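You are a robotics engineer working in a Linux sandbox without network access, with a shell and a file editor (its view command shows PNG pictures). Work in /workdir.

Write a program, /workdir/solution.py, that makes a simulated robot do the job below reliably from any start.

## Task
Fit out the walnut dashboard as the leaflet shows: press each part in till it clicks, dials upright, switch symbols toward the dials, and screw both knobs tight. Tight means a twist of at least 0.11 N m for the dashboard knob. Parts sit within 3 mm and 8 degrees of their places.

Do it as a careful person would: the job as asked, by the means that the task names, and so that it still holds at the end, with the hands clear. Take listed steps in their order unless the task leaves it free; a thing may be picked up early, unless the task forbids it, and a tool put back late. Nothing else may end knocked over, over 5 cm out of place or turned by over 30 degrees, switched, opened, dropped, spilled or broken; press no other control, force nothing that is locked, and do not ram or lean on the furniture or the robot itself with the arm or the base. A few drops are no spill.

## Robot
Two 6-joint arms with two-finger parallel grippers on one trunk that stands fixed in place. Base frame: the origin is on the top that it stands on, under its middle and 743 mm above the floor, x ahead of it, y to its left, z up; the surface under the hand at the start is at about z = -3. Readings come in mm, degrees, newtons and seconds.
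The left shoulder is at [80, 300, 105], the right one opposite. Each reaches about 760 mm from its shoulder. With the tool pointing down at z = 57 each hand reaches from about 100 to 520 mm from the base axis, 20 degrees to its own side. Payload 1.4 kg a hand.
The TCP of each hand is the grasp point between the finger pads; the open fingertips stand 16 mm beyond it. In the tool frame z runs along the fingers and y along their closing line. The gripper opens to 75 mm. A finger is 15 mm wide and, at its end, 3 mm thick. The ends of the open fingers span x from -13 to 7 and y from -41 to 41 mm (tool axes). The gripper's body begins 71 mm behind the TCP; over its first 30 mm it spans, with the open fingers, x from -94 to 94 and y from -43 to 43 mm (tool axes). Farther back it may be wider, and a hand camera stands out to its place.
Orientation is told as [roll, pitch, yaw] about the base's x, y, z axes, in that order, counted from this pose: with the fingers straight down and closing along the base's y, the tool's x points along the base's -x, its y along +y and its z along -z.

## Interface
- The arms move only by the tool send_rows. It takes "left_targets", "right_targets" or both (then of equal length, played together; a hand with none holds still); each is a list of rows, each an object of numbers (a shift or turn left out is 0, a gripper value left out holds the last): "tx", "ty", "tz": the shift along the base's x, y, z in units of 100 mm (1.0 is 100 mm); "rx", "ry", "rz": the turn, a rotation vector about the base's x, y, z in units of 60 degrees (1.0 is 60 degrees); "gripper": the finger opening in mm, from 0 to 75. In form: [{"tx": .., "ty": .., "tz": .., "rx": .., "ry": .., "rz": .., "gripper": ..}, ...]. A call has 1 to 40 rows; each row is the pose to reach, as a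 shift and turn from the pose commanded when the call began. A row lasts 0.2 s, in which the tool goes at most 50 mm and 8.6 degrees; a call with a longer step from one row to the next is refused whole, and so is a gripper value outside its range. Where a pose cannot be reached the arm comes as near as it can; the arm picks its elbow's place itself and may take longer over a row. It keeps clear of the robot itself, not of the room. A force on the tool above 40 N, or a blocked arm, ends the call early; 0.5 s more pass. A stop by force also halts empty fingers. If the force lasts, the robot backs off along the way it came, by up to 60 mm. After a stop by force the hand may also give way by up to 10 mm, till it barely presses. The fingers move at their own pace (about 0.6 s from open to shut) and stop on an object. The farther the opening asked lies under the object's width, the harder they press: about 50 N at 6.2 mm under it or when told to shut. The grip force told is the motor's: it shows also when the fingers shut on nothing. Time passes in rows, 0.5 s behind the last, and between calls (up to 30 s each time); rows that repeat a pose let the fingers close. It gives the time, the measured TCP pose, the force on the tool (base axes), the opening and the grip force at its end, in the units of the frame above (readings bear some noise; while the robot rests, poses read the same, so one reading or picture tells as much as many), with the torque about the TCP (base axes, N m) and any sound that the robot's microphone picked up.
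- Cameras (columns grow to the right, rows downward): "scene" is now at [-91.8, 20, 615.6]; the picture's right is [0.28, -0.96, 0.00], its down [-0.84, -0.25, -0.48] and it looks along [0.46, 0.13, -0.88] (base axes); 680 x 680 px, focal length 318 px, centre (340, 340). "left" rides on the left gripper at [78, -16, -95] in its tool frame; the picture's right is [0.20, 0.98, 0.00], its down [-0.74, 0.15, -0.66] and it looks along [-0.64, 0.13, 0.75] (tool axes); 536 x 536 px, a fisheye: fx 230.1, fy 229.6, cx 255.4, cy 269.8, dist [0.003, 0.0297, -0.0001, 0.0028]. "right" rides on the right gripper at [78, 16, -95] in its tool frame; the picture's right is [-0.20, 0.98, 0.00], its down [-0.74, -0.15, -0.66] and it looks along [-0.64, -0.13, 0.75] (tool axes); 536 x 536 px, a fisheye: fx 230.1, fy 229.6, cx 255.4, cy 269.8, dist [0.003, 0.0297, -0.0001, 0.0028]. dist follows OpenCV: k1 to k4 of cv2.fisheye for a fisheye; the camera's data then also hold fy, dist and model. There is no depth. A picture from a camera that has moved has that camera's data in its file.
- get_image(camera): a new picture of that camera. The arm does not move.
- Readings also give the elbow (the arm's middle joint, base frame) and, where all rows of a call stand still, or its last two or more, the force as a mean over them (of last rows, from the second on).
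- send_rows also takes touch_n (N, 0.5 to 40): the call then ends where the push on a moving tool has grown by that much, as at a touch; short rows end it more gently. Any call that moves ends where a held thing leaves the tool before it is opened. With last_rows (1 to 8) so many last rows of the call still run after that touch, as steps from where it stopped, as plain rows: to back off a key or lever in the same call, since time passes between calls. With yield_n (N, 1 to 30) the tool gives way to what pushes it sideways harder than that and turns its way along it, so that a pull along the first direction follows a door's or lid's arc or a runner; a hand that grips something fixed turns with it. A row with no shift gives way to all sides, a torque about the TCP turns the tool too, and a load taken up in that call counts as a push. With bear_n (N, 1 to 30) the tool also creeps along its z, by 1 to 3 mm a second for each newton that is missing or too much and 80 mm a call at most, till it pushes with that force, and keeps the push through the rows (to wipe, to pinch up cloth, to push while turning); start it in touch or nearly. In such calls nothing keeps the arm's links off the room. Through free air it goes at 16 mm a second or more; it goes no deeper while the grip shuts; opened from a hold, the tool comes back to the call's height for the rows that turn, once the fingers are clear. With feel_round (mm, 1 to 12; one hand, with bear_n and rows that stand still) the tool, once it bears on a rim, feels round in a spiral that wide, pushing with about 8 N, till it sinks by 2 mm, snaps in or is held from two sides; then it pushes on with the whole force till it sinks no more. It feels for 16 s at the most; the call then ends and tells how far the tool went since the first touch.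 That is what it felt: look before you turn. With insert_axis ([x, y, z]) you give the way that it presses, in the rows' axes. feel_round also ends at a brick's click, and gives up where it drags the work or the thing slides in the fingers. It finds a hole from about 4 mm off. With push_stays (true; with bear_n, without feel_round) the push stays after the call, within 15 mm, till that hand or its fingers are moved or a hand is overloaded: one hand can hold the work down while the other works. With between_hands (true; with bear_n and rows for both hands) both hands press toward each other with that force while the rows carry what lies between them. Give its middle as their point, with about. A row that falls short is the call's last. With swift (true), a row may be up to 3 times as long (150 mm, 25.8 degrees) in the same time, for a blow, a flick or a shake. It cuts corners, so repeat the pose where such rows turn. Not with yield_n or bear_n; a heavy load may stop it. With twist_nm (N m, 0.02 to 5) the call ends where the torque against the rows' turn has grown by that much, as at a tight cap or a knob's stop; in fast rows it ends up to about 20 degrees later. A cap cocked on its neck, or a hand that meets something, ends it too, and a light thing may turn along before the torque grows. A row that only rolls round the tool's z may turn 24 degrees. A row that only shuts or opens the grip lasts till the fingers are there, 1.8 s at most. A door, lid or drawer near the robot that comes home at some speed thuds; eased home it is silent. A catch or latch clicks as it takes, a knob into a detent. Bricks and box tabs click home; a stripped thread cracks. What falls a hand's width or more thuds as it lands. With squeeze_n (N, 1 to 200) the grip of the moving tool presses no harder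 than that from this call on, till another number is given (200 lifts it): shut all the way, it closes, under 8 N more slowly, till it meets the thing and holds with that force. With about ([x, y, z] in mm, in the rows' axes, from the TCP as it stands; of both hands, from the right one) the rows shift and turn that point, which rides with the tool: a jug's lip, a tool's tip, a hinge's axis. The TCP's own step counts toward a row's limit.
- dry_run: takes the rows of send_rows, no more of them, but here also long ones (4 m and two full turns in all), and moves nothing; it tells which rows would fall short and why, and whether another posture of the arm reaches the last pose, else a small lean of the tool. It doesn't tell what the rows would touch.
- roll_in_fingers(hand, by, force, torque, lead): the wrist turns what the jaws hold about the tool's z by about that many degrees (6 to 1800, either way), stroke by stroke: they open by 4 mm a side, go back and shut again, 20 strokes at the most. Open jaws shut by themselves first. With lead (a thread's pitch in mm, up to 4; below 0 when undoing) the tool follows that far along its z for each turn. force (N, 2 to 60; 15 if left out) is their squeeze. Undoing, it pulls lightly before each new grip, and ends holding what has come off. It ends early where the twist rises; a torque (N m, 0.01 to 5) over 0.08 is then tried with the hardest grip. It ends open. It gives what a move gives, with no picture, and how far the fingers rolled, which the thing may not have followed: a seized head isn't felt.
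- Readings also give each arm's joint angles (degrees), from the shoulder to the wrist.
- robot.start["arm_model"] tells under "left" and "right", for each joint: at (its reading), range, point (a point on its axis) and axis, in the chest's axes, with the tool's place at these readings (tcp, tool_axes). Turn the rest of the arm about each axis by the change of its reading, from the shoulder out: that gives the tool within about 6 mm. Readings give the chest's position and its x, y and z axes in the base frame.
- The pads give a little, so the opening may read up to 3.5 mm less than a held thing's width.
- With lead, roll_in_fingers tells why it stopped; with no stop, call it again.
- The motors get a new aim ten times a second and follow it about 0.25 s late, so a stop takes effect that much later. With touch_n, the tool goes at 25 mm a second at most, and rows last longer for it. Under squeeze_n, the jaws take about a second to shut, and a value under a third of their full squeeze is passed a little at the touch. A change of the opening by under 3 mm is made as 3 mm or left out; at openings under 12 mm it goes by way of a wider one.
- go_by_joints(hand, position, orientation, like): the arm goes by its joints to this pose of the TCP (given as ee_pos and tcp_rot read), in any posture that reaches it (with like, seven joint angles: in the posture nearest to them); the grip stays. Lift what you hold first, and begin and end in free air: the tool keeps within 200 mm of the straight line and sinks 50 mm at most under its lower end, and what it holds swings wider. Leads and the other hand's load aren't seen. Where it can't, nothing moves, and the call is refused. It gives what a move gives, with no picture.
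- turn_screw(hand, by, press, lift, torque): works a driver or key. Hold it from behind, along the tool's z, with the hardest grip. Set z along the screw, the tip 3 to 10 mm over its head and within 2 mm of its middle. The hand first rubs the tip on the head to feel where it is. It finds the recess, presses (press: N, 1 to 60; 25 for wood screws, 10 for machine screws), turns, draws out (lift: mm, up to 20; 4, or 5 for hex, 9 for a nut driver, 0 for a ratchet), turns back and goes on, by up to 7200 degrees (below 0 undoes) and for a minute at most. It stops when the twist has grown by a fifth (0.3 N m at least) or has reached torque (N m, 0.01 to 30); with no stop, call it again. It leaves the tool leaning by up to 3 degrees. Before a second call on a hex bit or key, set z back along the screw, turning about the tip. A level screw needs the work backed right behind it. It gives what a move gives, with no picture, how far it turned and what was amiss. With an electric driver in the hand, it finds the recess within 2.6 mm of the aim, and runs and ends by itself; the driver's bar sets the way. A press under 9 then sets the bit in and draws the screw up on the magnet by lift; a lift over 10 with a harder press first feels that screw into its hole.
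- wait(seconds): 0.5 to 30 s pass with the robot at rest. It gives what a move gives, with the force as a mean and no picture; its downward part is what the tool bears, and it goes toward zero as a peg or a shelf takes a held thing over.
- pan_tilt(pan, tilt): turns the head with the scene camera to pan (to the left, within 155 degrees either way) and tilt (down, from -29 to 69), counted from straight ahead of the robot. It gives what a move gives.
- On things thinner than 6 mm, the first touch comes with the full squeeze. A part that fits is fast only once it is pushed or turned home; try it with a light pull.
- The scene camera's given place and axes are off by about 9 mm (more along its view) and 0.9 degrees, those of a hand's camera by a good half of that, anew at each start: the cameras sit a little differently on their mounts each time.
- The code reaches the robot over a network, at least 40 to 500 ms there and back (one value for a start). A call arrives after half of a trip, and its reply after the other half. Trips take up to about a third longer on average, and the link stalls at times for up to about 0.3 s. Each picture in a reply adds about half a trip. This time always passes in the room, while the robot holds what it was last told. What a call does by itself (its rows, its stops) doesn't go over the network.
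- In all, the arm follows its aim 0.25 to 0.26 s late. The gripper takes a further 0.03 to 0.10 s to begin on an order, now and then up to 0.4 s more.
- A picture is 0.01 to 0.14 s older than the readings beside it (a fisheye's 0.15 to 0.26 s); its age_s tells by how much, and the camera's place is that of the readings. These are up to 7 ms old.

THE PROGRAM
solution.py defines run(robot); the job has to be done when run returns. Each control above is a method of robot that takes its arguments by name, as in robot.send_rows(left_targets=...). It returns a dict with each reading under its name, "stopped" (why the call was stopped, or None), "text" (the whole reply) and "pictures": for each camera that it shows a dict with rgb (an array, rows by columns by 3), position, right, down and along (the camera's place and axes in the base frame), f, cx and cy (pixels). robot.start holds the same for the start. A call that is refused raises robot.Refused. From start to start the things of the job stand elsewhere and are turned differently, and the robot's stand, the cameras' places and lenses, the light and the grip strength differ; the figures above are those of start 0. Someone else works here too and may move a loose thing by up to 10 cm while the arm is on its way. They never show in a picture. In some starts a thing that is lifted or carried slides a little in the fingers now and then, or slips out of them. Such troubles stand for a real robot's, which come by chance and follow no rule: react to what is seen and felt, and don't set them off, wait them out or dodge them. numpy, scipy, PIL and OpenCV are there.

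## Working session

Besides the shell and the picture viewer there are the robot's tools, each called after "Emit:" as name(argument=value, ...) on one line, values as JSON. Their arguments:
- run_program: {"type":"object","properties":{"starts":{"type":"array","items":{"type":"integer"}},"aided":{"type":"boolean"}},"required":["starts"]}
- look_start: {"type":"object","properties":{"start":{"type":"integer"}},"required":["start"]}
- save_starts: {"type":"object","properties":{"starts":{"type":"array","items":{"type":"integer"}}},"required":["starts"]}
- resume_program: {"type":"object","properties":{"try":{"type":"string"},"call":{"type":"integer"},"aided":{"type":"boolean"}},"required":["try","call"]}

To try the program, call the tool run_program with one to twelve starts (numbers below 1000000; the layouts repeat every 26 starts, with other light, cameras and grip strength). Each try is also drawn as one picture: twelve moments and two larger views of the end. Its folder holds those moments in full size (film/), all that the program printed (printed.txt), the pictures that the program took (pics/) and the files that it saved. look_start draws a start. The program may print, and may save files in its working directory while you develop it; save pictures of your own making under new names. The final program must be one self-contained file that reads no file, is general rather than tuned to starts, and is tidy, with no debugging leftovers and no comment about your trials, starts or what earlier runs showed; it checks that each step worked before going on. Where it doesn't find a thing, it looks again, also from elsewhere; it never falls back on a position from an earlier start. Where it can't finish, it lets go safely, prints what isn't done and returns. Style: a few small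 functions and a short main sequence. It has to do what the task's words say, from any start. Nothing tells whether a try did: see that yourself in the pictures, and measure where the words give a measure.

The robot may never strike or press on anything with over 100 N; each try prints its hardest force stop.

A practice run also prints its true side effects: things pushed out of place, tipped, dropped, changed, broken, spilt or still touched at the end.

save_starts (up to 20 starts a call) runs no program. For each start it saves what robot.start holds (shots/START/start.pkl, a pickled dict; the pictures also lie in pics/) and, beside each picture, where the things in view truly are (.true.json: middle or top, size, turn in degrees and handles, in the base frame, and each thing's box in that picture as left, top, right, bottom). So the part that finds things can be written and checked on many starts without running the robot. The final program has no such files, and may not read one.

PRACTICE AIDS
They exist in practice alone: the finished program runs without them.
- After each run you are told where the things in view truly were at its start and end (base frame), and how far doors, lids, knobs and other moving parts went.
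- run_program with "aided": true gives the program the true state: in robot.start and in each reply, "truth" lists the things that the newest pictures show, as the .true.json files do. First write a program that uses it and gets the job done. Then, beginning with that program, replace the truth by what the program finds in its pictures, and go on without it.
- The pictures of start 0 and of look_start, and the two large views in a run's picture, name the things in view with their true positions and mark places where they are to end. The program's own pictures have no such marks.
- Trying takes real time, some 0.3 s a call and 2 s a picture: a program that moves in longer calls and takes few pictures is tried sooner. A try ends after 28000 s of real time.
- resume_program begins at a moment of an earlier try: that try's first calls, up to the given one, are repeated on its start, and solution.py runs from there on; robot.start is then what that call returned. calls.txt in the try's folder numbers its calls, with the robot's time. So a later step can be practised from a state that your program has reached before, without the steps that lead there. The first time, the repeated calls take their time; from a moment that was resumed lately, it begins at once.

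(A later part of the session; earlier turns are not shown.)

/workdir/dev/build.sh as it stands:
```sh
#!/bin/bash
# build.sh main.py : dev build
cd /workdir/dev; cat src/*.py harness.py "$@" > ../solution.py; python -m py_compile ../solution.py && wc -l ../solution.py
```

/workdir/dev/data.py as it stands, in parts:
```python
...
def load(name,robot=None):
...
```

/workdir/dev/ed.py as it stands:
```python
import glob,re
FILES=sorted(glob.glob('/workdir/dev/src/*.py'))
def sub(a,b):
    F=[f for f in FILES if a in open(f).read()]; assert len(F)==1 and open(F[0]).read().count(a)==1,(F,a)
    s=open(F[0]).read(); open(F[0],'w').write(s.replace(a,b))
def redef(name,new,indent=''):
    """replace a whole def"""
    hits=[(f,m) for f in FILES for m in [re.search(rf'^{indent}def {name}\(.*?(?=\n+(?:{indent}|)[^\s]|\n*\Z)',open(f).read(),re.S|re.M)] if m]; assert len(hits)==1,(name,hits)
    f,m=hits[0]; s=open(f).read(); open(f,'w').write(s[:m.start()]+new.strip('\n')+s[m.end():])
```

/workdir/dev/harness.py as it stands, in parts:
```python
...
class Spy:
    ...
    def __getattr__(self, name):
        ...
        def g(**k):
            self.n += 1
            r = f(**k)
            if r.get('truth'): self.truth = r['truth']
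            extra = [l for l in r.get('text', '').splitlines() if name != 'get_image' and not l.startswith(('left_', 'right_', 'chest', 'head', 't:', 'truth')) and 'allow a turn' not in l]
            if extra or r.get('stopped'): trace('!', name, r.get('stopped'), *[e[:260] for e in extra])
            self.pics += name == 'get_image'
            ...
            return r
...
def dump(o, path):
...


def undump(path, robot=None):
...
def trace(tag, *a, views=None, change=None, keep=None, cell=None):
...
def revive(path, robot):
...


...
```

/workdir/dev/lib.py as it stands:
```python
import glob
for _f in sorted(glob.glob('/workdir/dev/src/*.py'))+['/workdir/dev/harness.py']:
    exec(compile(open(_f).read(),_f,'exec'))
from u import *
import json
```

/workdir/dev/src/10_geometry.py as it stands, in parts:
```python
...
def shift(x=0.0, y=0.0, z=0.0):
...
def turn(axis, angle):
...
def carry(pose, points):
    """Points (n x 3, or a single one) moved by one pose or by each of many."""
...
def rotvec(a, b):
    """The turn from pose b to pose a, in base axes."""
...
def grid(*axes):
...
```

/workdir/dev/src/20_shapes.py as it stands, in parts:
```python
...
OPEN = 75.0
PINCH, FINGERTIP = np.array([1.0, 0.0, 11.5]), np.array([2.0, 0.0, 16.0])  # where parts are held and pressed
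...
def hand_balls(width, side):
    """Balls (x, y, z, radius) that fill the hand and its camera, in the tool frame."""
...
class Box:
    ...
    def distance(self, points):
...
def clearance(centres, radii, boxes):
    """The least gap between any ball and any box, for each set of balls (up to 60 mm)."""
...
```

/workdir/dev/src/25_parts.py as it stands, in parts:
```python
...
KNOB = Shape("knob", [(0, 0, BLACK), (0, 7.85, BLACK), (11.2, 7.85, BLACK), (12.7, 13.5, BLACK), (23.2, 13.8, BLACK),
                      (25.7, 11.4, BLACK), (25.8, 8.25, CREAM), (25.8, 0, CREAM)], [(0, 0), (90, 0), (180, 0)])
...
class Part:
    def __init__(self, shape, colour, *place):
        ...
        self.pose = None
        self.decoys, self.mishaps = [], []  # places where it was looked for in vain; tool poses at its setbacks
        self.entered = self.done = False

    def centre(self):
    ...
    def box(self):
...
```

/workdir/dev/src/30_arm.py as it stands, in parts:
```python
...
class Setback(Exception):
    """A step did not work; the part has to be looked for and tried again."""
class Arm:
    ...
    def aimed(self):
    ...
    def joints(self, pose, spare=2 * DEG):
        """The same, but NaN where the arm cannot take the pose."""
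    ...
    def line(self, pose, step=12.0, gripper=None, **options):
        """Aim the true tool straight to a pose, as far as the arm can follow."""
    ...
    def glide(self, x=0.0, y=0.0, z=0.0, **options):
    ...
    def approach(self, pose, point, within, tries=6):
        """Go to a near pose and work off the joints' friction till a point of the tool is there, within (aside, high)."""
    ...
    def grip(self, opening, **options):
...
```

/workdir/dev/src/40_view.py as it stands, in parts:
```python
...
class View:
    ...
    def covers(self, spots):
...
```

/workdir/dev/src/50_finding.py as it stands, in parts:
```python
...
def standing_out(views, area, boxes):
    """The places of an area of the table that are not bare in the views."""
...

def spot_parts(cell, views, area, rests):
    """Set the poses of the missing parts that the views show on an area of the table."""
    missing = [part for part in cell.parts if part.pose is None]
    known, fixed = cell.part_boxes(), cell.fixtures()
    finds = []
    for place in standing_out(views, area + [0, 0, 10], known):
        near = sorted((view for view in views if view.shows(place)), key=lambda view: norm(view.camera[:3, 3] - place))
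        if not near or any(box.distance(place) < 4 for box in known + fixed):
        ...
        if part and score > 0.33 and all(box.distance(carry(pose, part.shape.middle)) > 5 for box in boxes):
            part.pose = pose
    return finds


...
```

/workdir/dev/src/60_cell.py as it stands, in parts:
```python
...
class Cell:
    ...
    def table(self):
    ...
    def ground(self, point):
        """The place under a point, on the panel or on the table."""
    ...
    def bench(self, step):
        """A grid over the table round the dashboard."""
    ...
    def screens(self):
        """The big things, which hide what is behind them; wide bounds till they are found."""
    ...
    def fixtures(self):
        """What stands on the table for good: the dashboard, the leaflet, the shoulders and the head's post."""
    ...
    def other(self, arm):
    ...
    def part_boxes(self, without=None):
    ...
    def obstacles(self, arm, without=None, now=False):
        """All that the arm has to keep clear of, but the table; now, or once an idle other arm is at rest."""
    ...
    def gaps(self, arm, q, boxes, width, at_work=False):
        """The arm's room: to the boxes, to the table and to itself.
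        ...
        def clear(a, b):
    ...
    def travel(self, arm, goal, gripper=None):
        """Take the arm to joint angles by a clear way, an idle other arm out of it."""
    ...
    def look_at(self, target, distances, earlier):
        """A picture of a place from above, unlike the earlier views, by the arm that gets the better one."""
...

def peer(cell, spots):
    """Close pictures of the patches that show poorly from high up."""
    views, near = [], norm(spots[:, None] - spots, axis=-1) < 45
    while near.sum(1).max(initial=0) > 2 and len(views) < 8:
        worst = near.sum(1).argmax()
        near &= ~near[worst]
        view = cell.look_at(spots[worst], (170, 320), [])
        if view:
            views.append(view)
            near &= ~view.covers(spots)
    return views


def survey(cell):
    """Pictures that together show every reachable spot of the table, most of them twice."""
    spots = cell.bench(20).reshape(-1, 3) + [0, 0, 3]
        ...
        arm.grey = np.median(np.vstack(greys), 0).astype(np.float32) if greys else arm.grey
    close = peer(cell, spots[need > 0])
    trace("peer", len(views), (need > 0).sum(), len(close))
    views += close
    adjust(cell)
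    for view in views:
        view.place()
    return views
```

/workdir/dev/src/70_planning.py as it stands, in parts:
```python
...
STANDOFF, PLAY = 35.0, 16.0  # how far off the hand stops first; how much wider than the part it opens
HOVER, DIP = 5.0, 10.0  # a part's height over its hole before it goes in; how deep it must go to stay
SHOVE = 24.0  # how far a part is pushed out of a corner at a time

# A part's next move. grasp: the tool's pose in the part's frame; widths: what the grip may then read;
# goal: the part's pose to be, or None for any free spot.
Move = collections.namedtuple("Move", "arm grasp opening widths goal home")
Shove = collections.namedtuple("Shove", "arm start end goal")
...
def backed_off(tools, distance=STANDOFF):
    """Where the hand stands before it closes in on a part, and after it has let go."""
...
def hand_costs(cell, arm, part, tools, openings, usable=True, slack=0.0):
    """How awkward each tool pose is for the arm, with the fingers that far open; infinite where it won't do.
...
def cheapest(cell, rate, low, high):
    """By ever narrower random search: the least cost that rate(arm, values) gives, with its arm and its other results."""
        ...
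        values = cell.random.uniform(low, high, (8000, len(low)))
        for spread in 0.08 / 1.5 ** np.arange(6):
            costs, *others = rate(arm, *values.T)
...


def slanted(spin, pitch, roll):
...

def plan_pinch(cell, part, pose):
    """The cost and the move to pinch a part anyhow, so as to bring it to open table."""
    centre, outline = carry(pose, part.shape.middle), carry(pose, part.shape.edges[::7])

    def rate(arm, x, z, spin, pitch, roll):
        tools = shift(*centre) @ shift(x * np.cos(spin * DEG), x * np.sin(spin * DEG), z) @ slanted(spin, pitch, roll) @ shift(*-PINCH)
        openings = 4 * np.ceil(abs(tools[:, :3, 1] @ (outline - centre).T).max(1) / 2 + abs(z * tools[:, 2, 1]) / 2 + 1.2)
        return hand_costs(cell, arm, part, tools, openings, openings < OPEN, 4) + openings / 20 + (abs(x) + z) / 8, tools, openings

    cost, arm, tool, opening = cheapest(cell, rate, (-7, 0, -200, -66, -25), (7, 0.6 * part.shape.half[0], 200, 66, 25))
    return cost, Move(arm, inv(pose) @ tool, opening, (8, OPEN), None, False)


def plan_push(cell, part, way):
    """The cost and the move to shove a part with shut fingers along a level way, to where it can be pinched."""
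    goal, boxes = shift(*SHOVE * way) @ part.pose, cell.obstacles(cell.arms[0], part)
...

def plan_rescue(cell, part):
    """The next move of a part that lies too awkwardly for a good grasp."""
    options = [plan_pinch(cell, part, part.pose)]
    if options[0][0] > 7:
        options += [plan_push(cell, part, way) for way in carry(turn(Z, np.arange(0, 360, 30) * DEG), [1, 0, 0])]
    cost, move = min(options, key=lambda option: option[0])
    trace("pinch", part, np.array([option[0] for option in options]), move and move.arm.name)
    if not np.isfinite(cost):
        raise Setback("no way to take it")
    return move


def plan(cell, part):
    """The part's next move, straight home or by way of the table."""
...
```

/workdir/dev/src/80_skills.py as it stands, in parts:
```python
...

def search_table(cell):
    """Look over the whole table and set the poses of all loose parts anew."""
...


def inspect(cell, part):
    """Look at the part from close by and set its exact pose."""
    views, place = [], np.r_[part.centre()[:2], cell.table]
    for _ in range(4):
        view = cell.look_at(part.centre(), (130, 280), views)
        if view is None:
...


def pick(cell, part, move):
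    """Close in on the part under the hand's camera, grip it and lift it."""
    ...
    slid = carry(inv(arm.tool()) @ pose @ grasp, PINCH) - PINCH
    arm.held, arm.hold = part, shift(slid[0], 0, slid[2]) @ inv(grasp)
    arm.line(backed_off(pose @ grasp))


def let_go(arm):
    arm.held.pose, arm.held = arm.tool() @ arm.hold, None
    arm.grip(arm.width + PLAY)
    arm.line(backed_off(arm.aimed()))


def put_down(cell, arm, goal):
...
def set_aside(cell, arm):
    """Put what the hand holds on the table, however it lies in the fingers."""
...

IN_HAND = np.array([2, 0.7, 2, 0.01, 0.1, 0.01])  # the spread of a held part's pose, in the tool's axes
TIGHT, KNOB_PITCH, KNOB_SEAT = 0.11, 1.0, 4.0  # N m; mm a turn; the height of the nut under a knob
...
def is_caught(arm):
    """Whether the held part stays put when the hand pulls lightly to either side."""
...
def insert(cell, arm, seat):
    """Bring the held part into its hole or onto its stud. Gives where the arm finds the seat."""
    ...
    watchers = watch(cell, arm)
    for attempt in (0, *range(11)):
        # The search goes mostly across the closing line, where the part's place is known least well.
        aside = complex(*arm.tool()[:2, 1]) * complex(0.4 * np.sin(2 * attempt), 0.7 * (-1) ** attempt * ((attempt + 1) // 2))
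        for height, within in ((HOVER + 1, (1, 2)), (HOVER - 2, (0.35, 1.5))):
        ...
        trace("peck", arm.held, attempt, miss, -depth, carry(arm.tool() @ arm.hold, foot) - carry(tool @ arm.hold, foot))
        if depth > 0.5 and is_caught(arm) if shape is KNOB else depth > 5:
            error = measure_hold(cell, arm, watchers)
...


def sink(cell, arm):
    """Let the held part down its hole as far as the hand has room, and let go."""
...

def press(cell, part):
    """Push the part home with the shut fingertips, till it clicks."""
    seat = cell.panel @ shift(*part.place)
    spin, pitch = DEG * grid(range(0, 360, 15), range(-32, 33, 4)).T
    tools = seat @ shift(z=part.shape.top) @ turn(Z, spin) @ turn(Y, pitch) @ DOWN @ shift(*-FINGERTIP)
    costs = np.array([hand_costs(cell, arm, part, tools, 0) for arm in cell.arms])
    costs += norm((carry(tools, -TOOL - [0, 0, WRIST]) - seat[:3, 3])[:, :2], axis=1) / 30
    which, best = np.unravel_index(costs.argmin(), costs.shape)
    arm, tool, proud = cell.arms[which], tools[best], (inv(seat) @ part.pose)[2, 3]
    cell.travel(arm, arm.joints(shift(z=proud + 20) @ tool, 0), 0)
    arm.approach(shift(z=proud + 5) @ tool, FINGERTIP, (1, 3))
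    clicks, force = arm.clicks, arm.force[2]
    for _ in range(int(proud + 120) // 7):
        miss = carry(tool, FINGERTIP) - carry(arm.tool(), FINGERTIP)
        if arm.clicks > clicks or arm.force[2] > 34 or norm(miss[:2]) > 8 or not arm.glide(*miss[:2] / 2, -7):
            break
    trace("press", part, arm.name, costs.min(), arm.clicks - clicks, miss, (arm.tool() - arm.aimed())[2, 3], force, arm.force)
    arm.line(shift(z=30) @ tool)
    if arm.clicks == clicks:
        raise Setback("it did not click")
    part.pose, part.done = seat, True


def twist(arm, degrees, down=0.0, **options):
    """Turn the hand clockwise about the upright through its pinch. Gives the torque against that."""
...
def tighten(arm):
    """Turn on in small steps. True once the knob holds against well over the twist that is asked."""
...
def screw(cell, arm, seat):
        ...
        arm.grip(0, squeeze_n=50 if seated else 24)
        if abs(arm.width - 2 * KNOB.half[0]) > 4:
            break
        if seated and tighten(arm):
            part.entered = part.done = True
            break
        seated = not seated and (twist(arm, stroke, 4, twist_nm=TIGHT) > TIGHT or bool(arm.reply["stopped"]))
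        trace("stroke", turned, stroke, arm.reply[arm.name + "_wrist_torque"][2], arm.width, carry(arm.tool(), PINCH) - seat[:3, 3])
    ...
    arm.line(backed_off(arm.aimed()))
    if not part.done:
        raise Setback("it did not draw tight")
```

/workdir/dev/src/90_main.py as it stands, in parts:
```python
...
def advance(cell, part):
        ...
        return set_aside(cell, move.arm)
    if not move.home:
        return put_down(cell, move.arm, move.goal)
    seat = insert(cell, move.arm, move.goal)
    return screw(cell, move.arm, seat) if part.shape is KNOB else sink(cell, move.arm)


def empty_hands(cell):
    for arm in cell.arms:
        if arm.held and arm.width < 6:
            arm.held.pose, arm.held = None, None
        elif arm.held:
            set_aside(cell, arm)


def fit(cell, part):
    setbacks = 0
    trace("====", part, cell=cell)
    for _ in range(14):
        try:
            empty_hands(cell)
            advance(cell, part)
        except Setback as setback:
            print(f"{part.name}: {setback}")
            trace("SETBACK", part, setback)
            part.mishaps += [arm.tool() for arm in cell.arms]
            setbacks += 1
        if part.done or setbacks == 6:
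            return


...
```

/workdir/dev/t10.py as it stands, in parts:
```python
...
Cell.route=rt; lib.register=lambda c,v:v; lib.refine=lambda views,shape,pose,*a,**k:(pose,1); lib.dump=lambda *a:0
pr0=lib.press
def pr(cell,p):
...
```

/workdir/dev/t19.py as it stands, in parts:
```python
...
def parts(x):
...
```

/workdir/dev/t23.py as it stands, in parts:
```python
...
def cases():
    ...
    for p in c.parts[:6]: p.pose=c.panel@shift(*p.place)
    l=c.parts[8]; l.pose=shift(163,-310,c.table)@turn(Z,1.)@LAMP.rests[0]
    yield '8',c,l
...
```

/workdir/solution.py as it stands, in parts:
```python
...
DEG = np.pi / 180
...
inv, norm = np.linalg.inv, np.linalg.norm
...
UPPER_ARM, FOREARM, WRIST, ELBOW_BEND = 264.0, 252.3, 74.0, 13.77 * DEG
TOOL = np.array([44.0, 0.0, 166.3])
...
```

View /workdir/v/a.png

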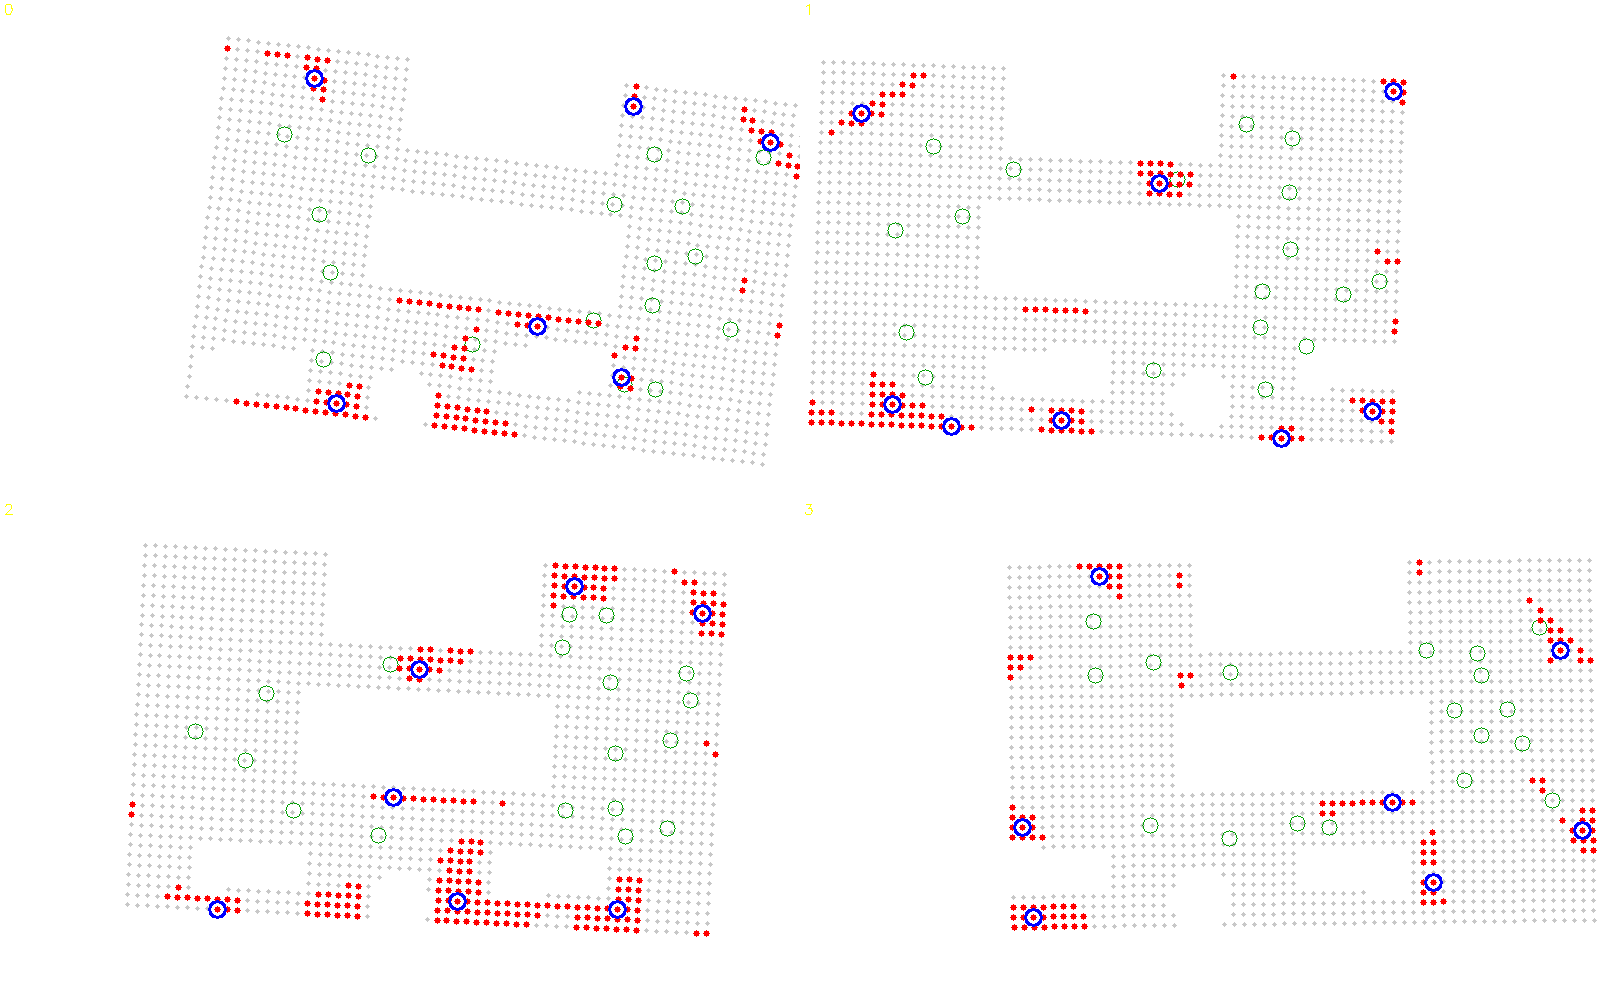

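```bash
cd /workdir/dev; cat > e3.py <<'E'
from ed import *
redef('peer','''
def peer(cell, spots):
    """Close pictures that show these spots, one by one from the dashboard outward."""
    spots = spots[np.argsort(cell.screens()[0].distance(spots))]
    for _ in range(12):
        view = len(spots) and cell.look_at(spots[0], (170, 320), [])
        spots = spots[norm(spots - spots[:1], axis=1) > 45]
        if view:
            spots = spots[~view.covers(spots)]
            yield view
''')
sub('''    close = peer(cell, spots[need > 0])
    trace("peer", len(views), (need > 0).sum(), len(close))
    views += close
''','')
sub('''        view.place()
    return views
''','''        view.place()
    return views, spots[need > 0]
''')
sub('"""Pictures that together show every reachable spot of the table, most of them twice."""','"""Pictures from high up of all the table within reach, and the spots that they show less than twice."""')
sub('''def spot_parts(cell, views, area, rests):
    """Set the poses of the missing parts that the views show on an area of the table."""
    missing = [part for part in cell.parts if part.pose is None]
    known, fixed = cell.part_boxes(), cell.fixtures()
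    finds = []
    for place in standing_out(views, area + [0, 0, 10], known):
''','''def spot_parts(cell, views, parts, places, rests=slice(None)):
    """Set the poses of those missing parts that the views show near places 10 mm over a level top."""
    missing = [part for part in parts if part.pose is None]
    known, fixed = cell.part_boxes(), cell.fixtures()
    finds = []
    for place in places:
''')
sub('''            part.pose = pose
    return finds
''','''            part.pose = pose
''')
redef('search_table','''
def search_table(cell, wanted):
    """Look over the whole table and set the poses of all loose parts anew; look closer till the wanted one is found."""
    def spot_on_table(rests=slice(None)):
        spot_parts(cell, views, cell.parts, standing_out(views, cell.bench(4) + [0, 0, 10], cell.part_boxes()), rests)

    views, doubtful = survey(cell)
    loose = {part: part.pose for part in cell.parts if not part.done}
    for part in loose:
        part.pose = None
    spot_on_table(slice(1))
    spot_on_table()
    if wanted.pose is None and wanted.carried:
        spot_parts(cell, views, [wanted], carry(cell.panel, grid(range(-224, 225, 32), range(-80, 81, 32), [10])))
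    closer = peer(cell, doubtful)
    while wanted.pose is None and (view := next(closer, None)):
        views.append(view)
        spot_on_table()
    trace("survey", [part.name for part in cell.parts if part.pose is None], keep=views)
    for part, pose in loose.items():
        if part.pose is None:
            part.pose = pose
''')
sub("self.entered = self.done = False","self.carried = self.done = False")
sub("views, place = [], np.r_[part.centre()[:2], cell.table]","views, place = [], cell.ground(part.centre())")
sub("view = cell.look_at(part.centre(), (130, 280), views)","view = cell.look_at(place + [0, 0, 12], (130, 280), views)")
sub('''    arm.held, arm.hold = part, shift(slid[0], 0, slid[2]) @ inv(grasp)
    arm.line(backed_off(pose @ grasp))
''','''    arm.held, arm.hold, part.carried = part, shift(slid[0], 0, slid[2]) @ inv(grasp), True
    arm.line(backed_off(pose @ grasp))


def push(cell, part, shove):
    """Shove the part along the table with the shut fingers."""
    arm = shove.arm
    cell.travel(arm, arm.joints(backed_off(shove.start)), 0)
    for tool in (backed_off(shove.start), shove.start, shove.end):
        miss = arm.approach(tool, FINGERTIP, (2, 2), 3)
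        trace("push", part, miss, arm.force)
    arm.line(backed_off(shove.start))
    part.pose = shove.goal
''')
sub("for attempt in (0, *range(11)):","for attempt, step in enumerate((0, *range(7))):")
sub("complex(0.4 * np.sin(2 * attempt), 0.7 * (-1) ** attempt * ((attempt + 1) // 2))","complex(0.4 * np.sin(2 * step), 0.7 * (-1) ** step * ((step + 1) // 2))")
sub("if depth > 0.5 and is_caught(arm) if shape is KNOB else depth > 5:","if depth > (0.5 if shape is KNOB else 5) and (shape is not KNOB and not attempt or is_caught(arm)):")
sub('''    let_go(arm)
    part.entered = True
''','''    let_go(arm)
''')
redef('press','''
def press(cell, part):
    """Push the part home with the shut fingertips. True if it clicks."""
    seat = cell.panel @ shift(*part.place)
    spin, pitch = grid(range(0, 360, 15), range(-32, 33, 4)).T
    tools = seat @ shift(z=part.shape.top) @ slanted(spin, pitch, 0) @ shift(*-FINGERTIP)
    costs = np.array([hand_costs(cell, arm, part, tools, 0) for arm in cell.arms])
    costs += norm((carry(tools, -TOOL - [0, 0, WRIST]) - seat[:3, 3])[:, :2], axis=1) / 30
    which, best = np.unravel_index(costs.argmin(), costs.shape)
    arm, tool, proud = cell.arms[which], tools[best], (inv(seat) @ part.pose)[2, 3]
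    cell.travel(arm, arm.joints(shift(z=proud + 20) @ tool, 0), 0)
    arm.approach(shift(z=proud + 5) @ tool, FINGERTIP, (1, 3))
    clicks = arm.clicks
    for _ in range(int(proud + 120) // 7):
        miss = carry(tool, FINGERTIP) - carry(arm.tool(), FINGERTIP)
        astray = norm(miss[:2]) > 8 or miss[2] > 10 or arm.force[2] > (PRESS if miss[2] > -10 else PRESS / 2)
        if arm.clicks > clicks or astray or not arm.glide(*miss[:2] / 2, -7):
            break
    trace("press", part, arm.name, costs.min(), arm.clicks - clicks, miss, (arm.tool() - arm.aimed())[2, 3], arm.force)
    part.mishaps.append(tool)
    arm.line(shift(z=proud + 20) @ tool)
    return arm.clicks > clicks
''')
sub('''IN_HAND = np''','''PRESS = 34.0  # N, the hardest push
IN_HAND = np''')
redef('screw','''
def stroke_ends(cell, arm, part, seat, opening):
    """The tool pose at which strokes on a knob can begin, and their length in degrees."""
    pinch, angles = carry(arm.tool(), PINCH), np.arange(-80, 81, 5)
    tools = shift(*seat[:2, 3], pinch[2]) @ turn(Z, -angles * DEG) @ shift(*-pinch) @ arm.tool()
    runs = ndimage.label(np.isfinite(hand_costs(cell, arm, part, tools, opening)) | (abs(angles) <= 20))[0]
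    first, last = np.flatnonzero(runs == runs[angles == 0])[[0, -1]]
    return tools[first], angles[last] - angles[first] - 5


def screw(cell, arm, seat):
    """Run the held knob down its stud in strokes with a light grip, then draw it up with a firm one. True if it is tight."""
    part, opening, helper = arm.held, 2 * KNOB.half[0] + PLAY, cell.other(arm)
    cell.travel(helper, helper.rest)
    part.pose, arm.held = cell.panel @ shift(*part.place, KNOB_SEAT), None
    start, stroke = stroke_ends(cell, arm, part, seat, opening)
    turned, seated, tight = 0.0, False, False
    for _ in range(13 * 360 // stroke):
        arm.grip(opening)
        arm.approach(shift(z=-KNOB_PITCH * min(turned / 360, 8)) @ start, PINCH, (1, 1.5))
        arm.grip(0, squeeze_n=50 if seated else 24)
        if abs(arm.width - 2 * KNOB.half[0]) > 4 or (tight := seated and tighten(arm)):
            break
        seated = not seated and (twist(arm, stroke, 4, twist_nm=TIGHT) > TIGHT or bool(arm.reply["stopped"]))
        turned += rotvec(start, arm.tool())[2] / DEG
        trace("stroke", turned, stroke, arm.reply[arm.name + "_wrist_torque"][2], arm.width, carry(arm.tool(), PINCH) - seat[:3, 3])
    arm.grip(opening)
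    arm.line(backed_off(arm.aimed()))
    return tight
''')
redef('advance','''
def fasten(cell, arm, goal):
    """Put the held part in its place and make it fast."""
    part, seat = arm.held, insert(cell, arm, goal)
    if part.shape is KNOB:
        if not screw(cell, arm, seat):
            raise Setback("it did not draw tight")
    else:
        sink(cell, arm)
        if not any(press(cell, part) for _ in range(3)):
            raise Setback("it did not click")
        part.pose = goal
    part.done = True


def advance(cell, part):
    """Bring the part one step nearer home: into its seat, or to where the hand can take it anew."""
    if part.pose is None:
        search_table(cell, part)
    if part.pose is None:
        raise Setback("it was not found")
    inspect(cell, part)
    move = plan(cell, part)
    if isinstance(move, Shove):
        return push(cell, part, move)
    pick(cell, part, move)
    if move.goal is None:
        return set_aside(cell, move.arm)
    return (fasten if move.home else put_down)(cell, move.arm, move.goal)
''')
redef('empty_hands','''
def empty_hands(cell):
    for arm in cell.arms:
        if arm.held and arm.width < 6:
            arm.held.pose, arm.held = arm.tool() @ arm.hold, None
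        elif arm.held:
            set_aside(cell, arm)


def park(cell):
    """Put down what is still held and take both hands clear."""
    for arm in 3 * cell.arms:
        with contextlib.suppress(Setback):
            empty_hands(cell)
            if abs(arm.q - arm.rest).max() > 5 * DEG:
                cell.travel(arm, arm.rest)
''')
sub("for _ in range(14):\n        try:","for _ in range(20):\n        try:")
sub("setbacks == 6","setbacks == 8")
sub('''        empty_hands(cell)
        for arm in cell.arms:
            cell.travel(arm, arm.rest)
    except Setback as setback:
        print(f"Stopped: {setback}")
    left = [part.name for part in parts if not part.done]
    print("Not done: " + ", ".join(left) if left else "The dashboard is fitted out.")
''','''    except Setback as setback:
        print(f"Stopped: {setback}")
    finally:
        park(cell)
        left = [part.name for part in parts if not part.done]
        print("Not done: " + ", ".join(left) if left else "The dashboard is fitted out.")
''')
E
python e3.py; grep -n "entered" src/*.py; grep -h " press " ../runs/01[2-6]*/trace.txt | sed 's/[][]//g' | awk '{print $4, $10, $NF}' | sort | awk '{n[$1]++; if(!($1 in a)||$2<a[$1])a[$1]=$2; if(!($1 in b)||$2>b[$1])b[$1]=$2; if($3>c[$1])c[$1]=$3} END{for(k in n)print k,n[k],a[k],b[k],c[k]}'; grep -h " caught " ../runs/01[2-6]*/trace.txt | awk '{printf "%s ", $NF}'; grep -h "stops so far" ../runs/016*/trace.txt | head -2
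```

```text
switch 51 -2.1 0.8 21.
dial 43 -1.9 1.8 19.4
lighter 11 -1.2 1.4 19.1
lamp 37 -3.4 24. 35.5
vent 19 -1.6 1.5 19.
1.62 1.65 1.66 1.78 2.06 2.77 1.71 1.85 1.64 1.80 1.18 1.43 1.77 1.75 1301 ! send_rows stopped in row 2 (right hand): the force on the tool passed its limit at 45 N (the readings are from after the stop); the commanded pose is now the measured one stops so far: 1, the hardest at 45 N stopped in row 2 (right hand): the force on the tool passed its limit at 45 N (the readings are from after the stop); the commanded pose is now the measured one
1302 ! send_rows None stops so far: 1, the hardest at 45 N
```

```bash
cd /workdir/dev; cat > e4.py <<'E'
from ed import *
sub('''    """Push the part home with the shut fingertips. True if it clicks."""
    seat = cell.panel @ shift(*part.place)
''','''    """Push the part home with the shut fingertips, till it clicks."""
    part.presses_left -= 1
    seat = cell.panel @ shift(*part.place)
''')
sub('''    part.mishaps.append(tool)
    arm.line(shift(z=proud + 20) @ tool)
    return arm.clicks > clicks
''','''    arm.line(shift(z=proud + 20) @ tool)
    if arm.clicks == clicks:
        raise Setback("it did not click")
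    part.pose, part.done = seat, True
''')
sub('''height)
    let_go(arm)
''','''height)
    part.presses_left = 3
    let_go(arm)
''')
sub("        self.carried = self.done = False","        self.presses_left = 0  # once it sits in its hole\n        self.carried = self.done = False")
sub(''' True if it is tight."""
    part, opening, helper''','''"""
    part, opening, helper''')
sub("    turned, seated, tight = 0.0, False, False","    turned, seated = 0.0, False")
sub('''        if abs(arm.width - 2 * KNOB.half[0]) > 4 or (tight := seated and tighten(arm)):
            break
''','''        if abs(arm.width - 2 * KNOB.half[0]) > 4:
            break
        if seated and tighten(arm):
            part.done = True
            break
''')
sub('''    return tight
''','''    if not part.done:
        raise Setback("it did not draw tight")
''')
redef('fasten','XXX'); sub('XXX\n\n\n','')
sub('''    if part.pose is None:
        search_table(cell, part)''','''    if part.presses_left:
        return press(cell, part)
    if part.pose is None:
        search_table(cell, part)''')
sub('''    return (fasten if move.home else put_down)(cell, move.arm, move.goal)
''','''    if not move.home:
        return put_down(cell, move.arm, move.goal)
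    seat = insert(cell, move.arm, move.goal)
    return screw(cell, move.arm, seat) if part.shape is KNOB else sink(cell, move.arm)
''')
E
python e4.py; sed -i "s/'t:', 'truth'))/'t:', 'truth', 'stops so far'))/" harness.py
cat > t37.py <<'E'
from data import *
for run in sorted(glob.glob('/workdir/runs/01[46]_*')):
    try: c,log=undump(run+'/state.pkl')
    except Exception as e: print(run,e); continue
    L={l[0]:l for l in log}; F=[]
    for line in open(run+'/trace.txt'):
        s=line.split()
        if s[1]=='press' and s[6]=='1':
            n=int(s[0]); arm=s[4]; z0=L[n][3][arm+'_ee_pos'][2]; k=n
            while k in L and L[k][1]=='send_rows' and abs(L[k][2].get(arm+'_targets',[{'tz':0}])[-1]['tz']+.07)<.005:
                if L[k][3][arm+'_ee_pos'][2]>z0+9: F.append(L[k][3][arm+'_wrist_force'][2])
                k-=1
    print(run,len(F),np.percentile(F,[0,10,50,90,100]))
E
python t37.py 2>&1 | tail -12
```

```text
    r = func(a, **kwargs)
    result = _quantile(arr,
                       quantiles=q,
    ...<2 lines>...
                       out=out,
                       weights=wgt)
    slices_having_nans = np.isnan(arr[-1, ...])
                                  ~~~^^^^^^^^^
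IndexError: index -1 is out of bounds for axis 0 with size 0
```

```bash
cd /workdir/dev; sed -i 's/np.percentile(F,/np.percentile(F or [0],/' t37.py; python t37.py 2>&1 | tail -12; python - <<'E'
from data import *
c,log=undump('/workdir/runs/016_start18/state.pkl'); L={l[0]:l for l in log}
for line in list(l for l in open('/workdir/runs/016_start18/trace.txt') if ' press ' in l)[::4]:
    s=line.split(); n=int(s[0]); arm=s[4]; print(line.strip())
    print([(round(L[k][2].get(arm+'_targets',[{'tz':0}])[-1]['tz']*100),L[k][3][arm+'_ee_pos'][2],L[k][3][arm+'_wrist_force'][2]) for k in range(n-9,n+1) if L[k][1]=='send_rows'])
E
```

```text
/workdir/runs/014_start14 2 [0.5  0.59 0.95 1.31 1.4 ]
/workdir/runs/014_start15 0 [0. 0. 0. 0. 0.]
/workdir/runs/016_start16 1 [-0.4 -0.4 -0.4 -0.4 -0.4]
/workdir/runs/016_start17 1 [0.7 0.7 0.7 0.7 0.7]
/workdir/runs/016_start18 0 [0. 0. 0. 0. 0.]
/workdir/runs/016_start19 2 [0.3  0.36 0.6  0.84 0.9 ]
/workdir/runs/016_start20 0 [0. 0. 0. 0. 0.]
/workdir/runs/016_start21 1 [0.4 0.4 0.4 0.4 0.4]
/workdir/runs/016_start22 1 [1.3 1.3 1.3 1.3 1.3]
/workdir/runs/016_start23 0 [0. 0. 0. 0. 0.]
148 press yellow dial right 0.45 1 [-0.4 -0.3 1.2] 33.91 1.10 [-2. -0.6 16.8]
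[(34, 117.6, -0.5), (0, 117.6, 0.4), (-4, 117.8, 0.7), (-16, 103.5, 1.1), (-7, 95.6, 1.5), (-7, 95.3, 5.7), (-7, 94.8, 8.6), (-7, 94.3, 12.5), (-7, 94.0, 12.9), (-7, 92.9, 16.8)]
385 press black vent right 0.50 1 [0.2 -0.2 1.4] 32.58 0.40 [0.1 -2. 14. ]
[(34, 118.0, -0.6), (0, 118.0, 0.2), (-3, 119.6, 2.5), (-16, 103.3, 0.4), (-7, 97.0, 0.2), (-7, 96.1, 2.4), (-7, 95.6, 6.7), (-7, 95.4, 9.6), (-7, 95.0, 13.2), (-7, 93.6, 14.0)]
653 press blue lamp right 0.41 1 [0.6 0.8 -1.2] 16.51 0.50 [-0.3 1. 12.4]
[(0, 92.5, 0.3), (28, 117.5, -1.2), (0, 117.5, -0.2), (6, 125.5, -0.6), (-15, 112.7, -0.3), (-1, 111.0, 0.5), (-7, 104.5, 0.4), (-7, 99.8, 5.6), (-7, 99.5, 8.2), (-7, 98.2, 12.4)]
1010 press green switch right 0.45 1 [-0.2 -0.2 0. ] 19.31 0.00 [-1.7 -1.2 15. ]
[(0, 85.6, 0.3), (35, 116.8, -1.3), (0, 116.8, -0.4), (2, 120.7, -0.6), (-16, 105.9, 0.3), (0, 105.1, 0.0), (-7, 99.8, 0.2), (-7, 97.0, 6.4), (-7, 96.7, 10.3), (-7, 95.6, 15.0)]
```

```bash
cd /workdir/dev; sed -i 's/^pr0=lib.press/lib.agreement=lambda v,p,poses,*a:np.zeros(len(poses))\nif n==8: cell.parts[8].pose=shift(163,-310,cell.table)@turn(Z,.78)@LAMP.rests[0]\npr0=lib.press/' t10.py; cat > t38.py <<'E'
from t23 import *
import lib
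os.chdir('/tmp/f')
for run,c,p in cases():
    p.mishaps=[]
    for k in range(4):
        t=time.time(); open('trace.txt','w'); m=plan(c,p); print(run,open('trace.txt').read().strip(),int(time.time()-t),'s')
        a=m.arm
        for T,w in ([(m.start,0),(m.end,0)] if isinstance(m,Shove) else [(p.pose@m.grasp,m.opening)]):
            print('     ',(carry(T,FINGERTIP)).round(),w,(a.joints(T)/DEG).round(),c.gaps(a,a.joints(T),c.obstacles(a,p),w,True))
        if not isinstance(m,Shove): break
        p.pose=m.goal
E
python t38.py 2>&1 | tail -40
```

```text
016_start16 0 pinch yellow switch [3.3] right 1 s
      [ 139. -261.    6.] 44.0 [ 60.   1. 141.  66.  12. -28.] [5.99 4.68 4.49]
Traceback (most recent call last):
  File "/workdir/dev/t38.py", line 7, in <module>
    t=time.time(); open('trace.txt','w'); m=plan(c,p); print(run,open('trace.txt').read().strip(),int(time.time()-t),'s')
                                            ~~~~^^^^^
  File "/workdir/dev/src/70_planning.py", line 160, in plan
    return plan_rescue(cell, part)
  File "/workdir/dev/src/70_planning.py", line 130, in plan_rescue
    raise Setback("no way to take it")
lib.Setback: no way to take it
```

```bash
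cd /workdir/dev; cat /tmp/f/trace.txt; cat > t39.py <<'E'
from t23 import *
import lib
exec(open('t33.py').read().split('for run,c,p')[0])
H=lib.hand_costs
lib.hand_costs=lambda c,a,p,t,o,u=True,s=0:H(c,a,p,t,o,u,20 if s else 0)
for run,c,p in cases():
    if p.name not in('red switch','blue lamp'): continue
    p.mishaps=[]; print(p.centre(),p.pose[:3,2],plan_pinch(c,p,p.pose)[0])
    for h in range(0,360,30):
        way=carry(turn(Z,h*DEG),[1,0,0]); cost,m=plan_push(c,p,way)
        if m is None or not np.isfinite(cost): print(h,cost,m is None); continue
        a=m.arm; print(h,round(cost,1),round(plan_pinch(c,p,m.goal)[0],1),a.name,*[f'{carry(T,FINGERTIP).round()} {c.gaps(a,a.joints(T),c.obstacles(a,p),0,True).round()}{c.gaps(a,a.joints(backed_off(T)),c.obstacles(a,p),0,True).round()}' for T in (m.start,m.end)],(a.joints(m.end)/DEG).round())
E
python t39.py 2>&1 | tail -40
```

```text
0 pinch red switch [inf inf inf inf inf inf inf inf inf inf inf inf inf] left
[ 153.04 -302.81    6.99] [-0.61 -0.79  0.1 ] 45.521671463611554
0 inf True
30 inf True
60 inf True
90 22.4 13.9 right [ 153. -342.    7.] [-6.  9.  8.][ 4. 44. 22.] [ 153. -307.    7.] [-5.  9. -5.][ 7. 44. 10.] [-37. -25. 150.  67.  -5.  71.]
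120 55.8 15.7 right [ 167. -327.    7.] [-11.   9.   2.][-1. 42. 20.] [ 154. -305.    7.] [ -6.   9. -11.][12. 42.  0.] [-56. -20. 153.  65. -16.  55.]
150 186.0 34.2 right [ 177. -316.    7.] [-13.   8. -11.][-5. 42. 12.] [ 151. -301.    7.] [ -3.   8. -17.][ -3.  42. -14.] [-64. -26. 156.  66. -19.  52.]
180 303.5 59.3 right [ 185. -303.    7.] [-18.   9.  -6.][-10.  43.   0.] [ 157. -303.    7.] [ -2.   9. -15.][ -4.  43. -16.] [-61. -32. 157.  65. -19.  52.]
210 59.3 90.1 right [ 180. -287.    7.] [-12.   1.  13.][-0. 32. 10.] [ 156. -301.    7.] [  2.   1. -10.][19. 32. -7.] [ 68.   2. 151.  62.  24. -23.]
240 31.1 74.6 right [ 167. -279.    7.] [-7.  8. -1.][ 2. 42. 21.] [ 154. -301.    7.] [-1.  8. -9.][12. 42.  2.] [ 52. -14. 151.  67.  12. -60.]
270 inf True
300 inf True
330 inf True
[ 163.   -310.      6.53] [0.54 0.84 0.  ] 29.743110333482953
0 inf True
30 inf True
60 inf True
90 17.5 6.2 right [ 163. -337.    7.] [-8.  7. -1.][ 2. 42. 16.] [ 163. -308.    7.] [-6.  7. -7.][ 5. 42.  9.] [-21. -31. 150.  68.   6.  87.]
120 35.4 4.0 left [ 177. -334.    7.] [-12.   1. -12.][-3. 29. -7.] [ 160. -304.    7.] [ 0.  1. -7.][16. 29.  0.] [-79.  44.  82.   3.  -2. -21.]
150 104.8 8.7 left [ 182. -321.    7.] [-15.   5.  -2.][-3. 33.  6.] [ 155. -305.    7.] [ -3.   5. -12.][11. 33. -5.] [-80.  45.  79.   7.  -2. -21.]
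180 182.2 21.6 right [ 185. -310.    7.] [-16.   6.  -5.][-6. 39. 18.] [ 159. -310.    7.] [ -0.   6. -14.][13. 39. -3.] [-62. -18. 153.  64. -14.  53.]
210 73.8 15.4 left [ 186. -297.    7.] [-13.   5.  17.][-4. 35. 18.] [ 163. -310.    7.] [-11.   5.  -7.][-10.  35.  -6.] [-79.  50.  66.  20.   4.   2.]
240 26.5 11.1 left [ 176. -287.    7.] [-7.  1. 17.][ 6. 29. 23.] [ 162. -311.    7.] [-2.  1. -8.][12. 29. -2.] [-79.  46.  78.   6.  -1. -17.]
270 14.2 11.2 left [ 163. -269.    7.] [ 2.  0. 19.][14. 29. 23.] [ 163. -311.    7.] [-3.  0. -2.][11. 29.  3.] [-78.  46.  77.   7.   3. -12.]
300 inf True
330 inf True
```

```bash
cd /workdir/dev; cat > e5.py <<'E'
from ed import *
redef('plan_pinch','''
def plan_pinch(cell, part, pose):
    """The cost and the move to pinch a part anyhow, so as to bring it to open table."""
    centre, outline = carry(pose, part.shape.middle), carry(pose, part.shape.edges[::7])

    def rate(arm, x, y, z, spin, pitch, roll):
        tools = shift(*centre) @ turn(Z, spin * DEG) @ shift(x, y, z) @ slanted(0, pitch, roll) @ shift(*-PINCH)
        openings = 4 * np.ceil(abs(carry(inv(tools), outline)[..., 1]).max(1) / 2 + 1.2)
        costs = hand_costs(cell, arm, part, tools, openings, openings < OPEN, SLACK)
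        return costs + openings / 20 + (abs(x) + abs(y) / 2 + z) / 8, tools, openings

    highest = outline[:, 2].max() - centre[2] - 4.5
    cost, arm, tool, opening = cheapest(cell, rate, (-7, -20, 0, -200, -66, -25), (7, 20, highest, 200, 66, 25))
    return cost, Move(arm, inv(pose) @ tool, opening, (8, OPEN), None, False)
''')
redef('plan_push','''
def plan_push(cell, part, heading):
    """The cost and the move to shove a part with shut fingers, at that angle to the panel, to where it can be pinched."""
    frame = shift(*part.centre() - cell.panel[:3, 3]) @ cell.panel @ turn(Z, heading * DEG)
    goal, outline = shift(*SHOVE * frame[:3, 0]) @ part.pose, carry(inv(frame) @ part.pose, part.shape.edges)
    if clearance(carry(goal, part.shape.edges), np.zeros(1), cell.obstacles(cell.arms[0], part)) < -2:
        return np.inf, None

    def rate(arm, run_up, y, z, *angles):
        x, first, change = outline[:, 0].min() - 4, np.array(angles[:3]), angles[3:]
        starts = frame @ shift(x - run_up, y, z) @ slanted(*first) @ shift(*-FINGERTIP)
        ends = frame @ shift(x + SHOVE, y, z) @ slanted(*first + change) @ shift(*-FINGERTIP)
        fingers = hand_balls(0, arm.side)
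        free = clearance(carry(starts, fingers[:, :3]), fingers[:, 3], [part.box()]) > 2
        return hand_costs(cell, arm, part, np.array([starts, ends]), 0, free, SLACK).max(0) + abs(y) / 5, starts, ends

    highest = outline[:, 2].max() - 7
    cost, arm, start, end = cheapest(cell, rate, (0, -6, 0, -200, -55, -40, -15, -15, -15), (15, 6, highest, 200, 55, 40, 15, 15, 15))
    if cost > AWKWARD:
        return np.inf, None
    return cost + plan_pinch(cell, part, goal)[0] / 2, Shove(arm, start, end, goal)
''')
redef('plan_rescue','''
def plan_rescue(cell, part):
    """The next move of a part that lies too awkwardly for a good grasp."""
    options = [plan_pinch(cell, part, part.pose)]
    if options[0][0] > AWKWARD:
        options += [plan_push(cell, part, heading) for heading in range(0, 360, 30)]
    cost, move = min(options, key=lambda option: option[0])
    trace("pinch", part, np.array([option[0] for option in options]), move and move.arm.name)
    if cost > 2 * AWKWARD:
        raise Setback("no way to take it")
    return move
''')
sub('''out of a corner at a time
''','''out of a corner at a time
SLACK, AWKWARD = 20.0, 9.0  # how far short of room poses are still rated in a corner; the cost where no margin is left
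''')
sub("for spread in 0.08 / 1.5 ** np.arange(6):","for spread in 0.1 / 1.3 ** np.arange(10):")
sub('''    arm.held, arm.hold, part.carried = part, shift(slid[0], 0, slid[2]) @ inv(grasp), True
''','''    slid[1] = -carry(inv(grasp), part.shape.middle)[1]
    arm.held, arm.hold, part.carried = part, shift(*slid) @ inv(grasp), True
''')
E
python e5.py; sed -i 's/turn(Z,1.)@LAMP/turn(Z,.78)@LAMP/' t23.py; python t38.py 2>&1 | tail -40; python - <<'E'
import json
for f in ['scene']:
    for t in json.load(open(f'/workdir/shots/17/pics/000_{f}.true.json')):
        if 'hazard' in str(t): print(t)
E
```

```text
016_start16 0 pinch yellow switch [3.5] right 2 s
      [ 139. -260.    8.] 44.0 [ 56.  -6. 142.  65.   9. -33.] [8.75 5.88 6.22]
016_start17 0 pinch red switch [23.3 23.7 inf inf inf inf inf 7.8 8.3 inf inf 23.6 29.3] right 19 s
      [ 147. -332.   14.] 0 [-55. -18. 147.  68.  -7.  62.] [ 3.01 15.56 -0.24]
      [ 149. -306.   14.] 0 [-39. -22. 148.  69.  -6.  70.] [-0.81 15.76 -0.74]
016_start17 0 pinch red switch [10.3 19. inf inf inf inf inf 7.2 10.5 inf inf 10. 14.9] right 20 s
      [ 148. -310.   12.] 0 [ -1. -26. 147.  74.  15. 101.] [-1.95 14.18 -1.83]
      [ 150. -282.   12.] 0 [ 13. -24. 146.  73.  14. 101.] [-1.5  14.22  3.54]
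016_start17 0 pinch red switch [6.4] right 2 s
      [ 157. -252.   11.] 52.0 [ 59. -26. 150.  61.  29.  46.] [0.76 2.44 0.63]
8 0 pinch blue lamp [26.8 9.1 inf inf inf inf inf 9.7 8.8 11.2 inf 10.6 10. ] right 26 s
      [ 169. -337.    8.] 0 [ -36.  -30.  149.   69.  -24. -102.] [-3.88  7.98 -4.32]
      [ 155. -304.    8.] 0 [ -27.  -21.  148.   74.  -25. -106.] [-4.29  7.47 -4.28]
8 0 pinch blue lamp [4.8] right 6 s
      [ 154. -286.    3.] 40.0 [ 63.   1. 147.  62.  17. -26.] [-1.62  1.16 -1.44]
8 0 pinch blue switch [4.6] right 2 s
      [ 159. -386.   10.] 48.0 [-67. -28. 149.  59. -29. -61.] [3.21 3.46 3.09]
```

```bash
cd /workdir/dev; ls ../runs/016_start17/c0*.pkl | tr '\n' ' '; sed -n 880,885p ../runs/016_start17/calls.txt | cut -c1-100; cat > res.sh <<'E'
#!/bin/bash
# res.sh run call "part indices"
cat > /workdir/dev/m9.py <<F
def run(robot):
    robot = Spy(robot); robot.n = $2; cell = revive('/workdir/runs/$1/c%04d.pkl' % $2, robot)
    for p in cell.parts: p.__dict__.setdefault('presses_left', 0); p.__dict__.setdefault('carried', False)
    $4
    try:
        for i in [$3]: fit(cell, cell.parts[i])
        park(cell)
    finally:
        dump((cell, robot.log), 'state.pkl')
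F
/workdir/dev/build.sh m9.py
E
chmod +x res.sh; ./res.sh 016_start17 883 11; python t10.py 8 2>&1 | tail -12
```

```text
../runs/016_start17/c0062.pkl ../runs/016_start17/c0145.pkl ../runs/016_start17/c0197.pkl ../runs/016_start17/c0283.pkl ../runs/016_start17/c0361.pkl ../runs/016_start17/c0411.pkl ../runs/016_start17/c0469.pkl ../runs/016_start17/c0545.pkl ../runs/016_start17/c0624.pkl ../runs/016_start17/c0700.pkl ../runs/016_start17/c0789.pkl ../runs/016_start17/c0883.pkl ../runs/016_start17/c0907.pkl 880 1689.4 s send_rows
881 1690.8 s send_rows
882 1692.2 s send_rows
883 1694.4 s send_rows
884 1697.1 s send_rows
885 1697.4 s get_image
1689 ../solution.py
8 calls 1023 231 5764 87 [1.05 8.  ] [ 0 86 12 29 23 13  9  5  1] plans 29 pinches ['393 pinch blue lamp [17.7 9.3 inf inf inf inf inf 9. 8.7 9.9 inf 9.9 9.6] right', '402 pinch blue lamp [4.9] right', '544 pinch blue switch [4.5] right']
```

Emit:
resume_program(try="016_start17", call=883, aided=true)

```text
start 17: the program ran to its end; ended at 1959 s after 49 calls; force stops 0; side effects: none; picture: runs/018_start17/film.png
truly, at the start (base frame, mm): oil dial gauge middle [278.0, 116.0, 16.0], turned 0.0 degrees; water dial gauge middle [34.0, 128.0, 16.0], turned -168.0 degrees; fuel dial gauge middle [427.0, 130.0, 16.0], turned 112.0 degrees; amps dial gauge middle [214.0, 309.0, 16.0], turned 28.0 degrees; air vent middle [550.0, 32.0, 16.0], turned 72.0 degrees; air vent middle [437.0, -133.0, 16.0], turned -140.0 degrees; lights switch middle [240.0, -504.0, 6.0], turned 67.0 degrees; wipers switch middle [473.0, -601.0, 6.0], turned 55.0 degrees; hazard switch middle [150.0, -300.0, 6.0], turned 52.0 degrees; fan switch middle [166.0, -659.0, 6.0], turned 177.0 degrees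; fog switch middle [305.0, -670.0, 6.0], turned 67.0 degrees; green warning lamp middle [35.0, -423.0, 3.0], turned -142.0 degrees; red warning lamp middle [97.0, -458.0, 3.0], turned -85.0 degrees; blue warning lamp middle [441.0, -227.0, 3.0], turned -39.0 degrees; cigar lighter middle [89.0, -658.0, 7.0], turned 16.0 degrees; dashboard knob middle [153.0, -529.0, 7.0], turned -126.0 degrees
truly, at the end (base frame, mm): oil dial gauge middle [347.0, -102.0, 54.0], turned -96.0 degrees; water dial gauge middle [339.0, -177.0, 54.0], turned -96.0 degrees; fuel dial gauge middle [331.0, -253.0, 54.0], turned -95.0 degrees; amps dial gauge middle [323.0, -328.0, 54.0], turned -95.0 degrees; air vent middle [356.0, -26.0, 54.0], turned 66.0 degrees; air vent middle [315.0, -404.0, 54.0], turned -177.0 degrees; lights switch middle [241.0, -104.0, 61.0], turned -96.0 degrees; wipers switch middle [235.0, -154.0, 61.0], turned -96.0 degrees; hazard switch middle [150.0, -300.0, 6.0], turned 52.0 degrees; fan switch middle [166.0, -659.0, 6.0], turned 177.0 degrees; fog switch middle [305.0, -670.0, 6.0], turned 67.0 degrees; green warning lamp middle [282.0, -159.0, 64.0], turned -119.0 degrees; red warning lamp middle [277.0, -209.0, 64.0], turned -112.0 degrees; blue warning lamp middle [271.0, -258.0, 64.0], turned -175.0 degrees; cigar lighter middle [89.0, -658.0, 7.0], turned 16.0 degrees; dashboard knob middle [153.0, -529.0, 7.0], turned -126.0 degrees
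red switch: the arm was stopped on its way
red switch: the arm was stopped on its way
red switch: the arm was stopped on its way
red switch: the arm was stopped on its way
red switch: the arm was stopped on its way
red switch: the arm was stopped on its way
red switch: the arm was stopped on its way
red switch: the arm was stopped on its way
```

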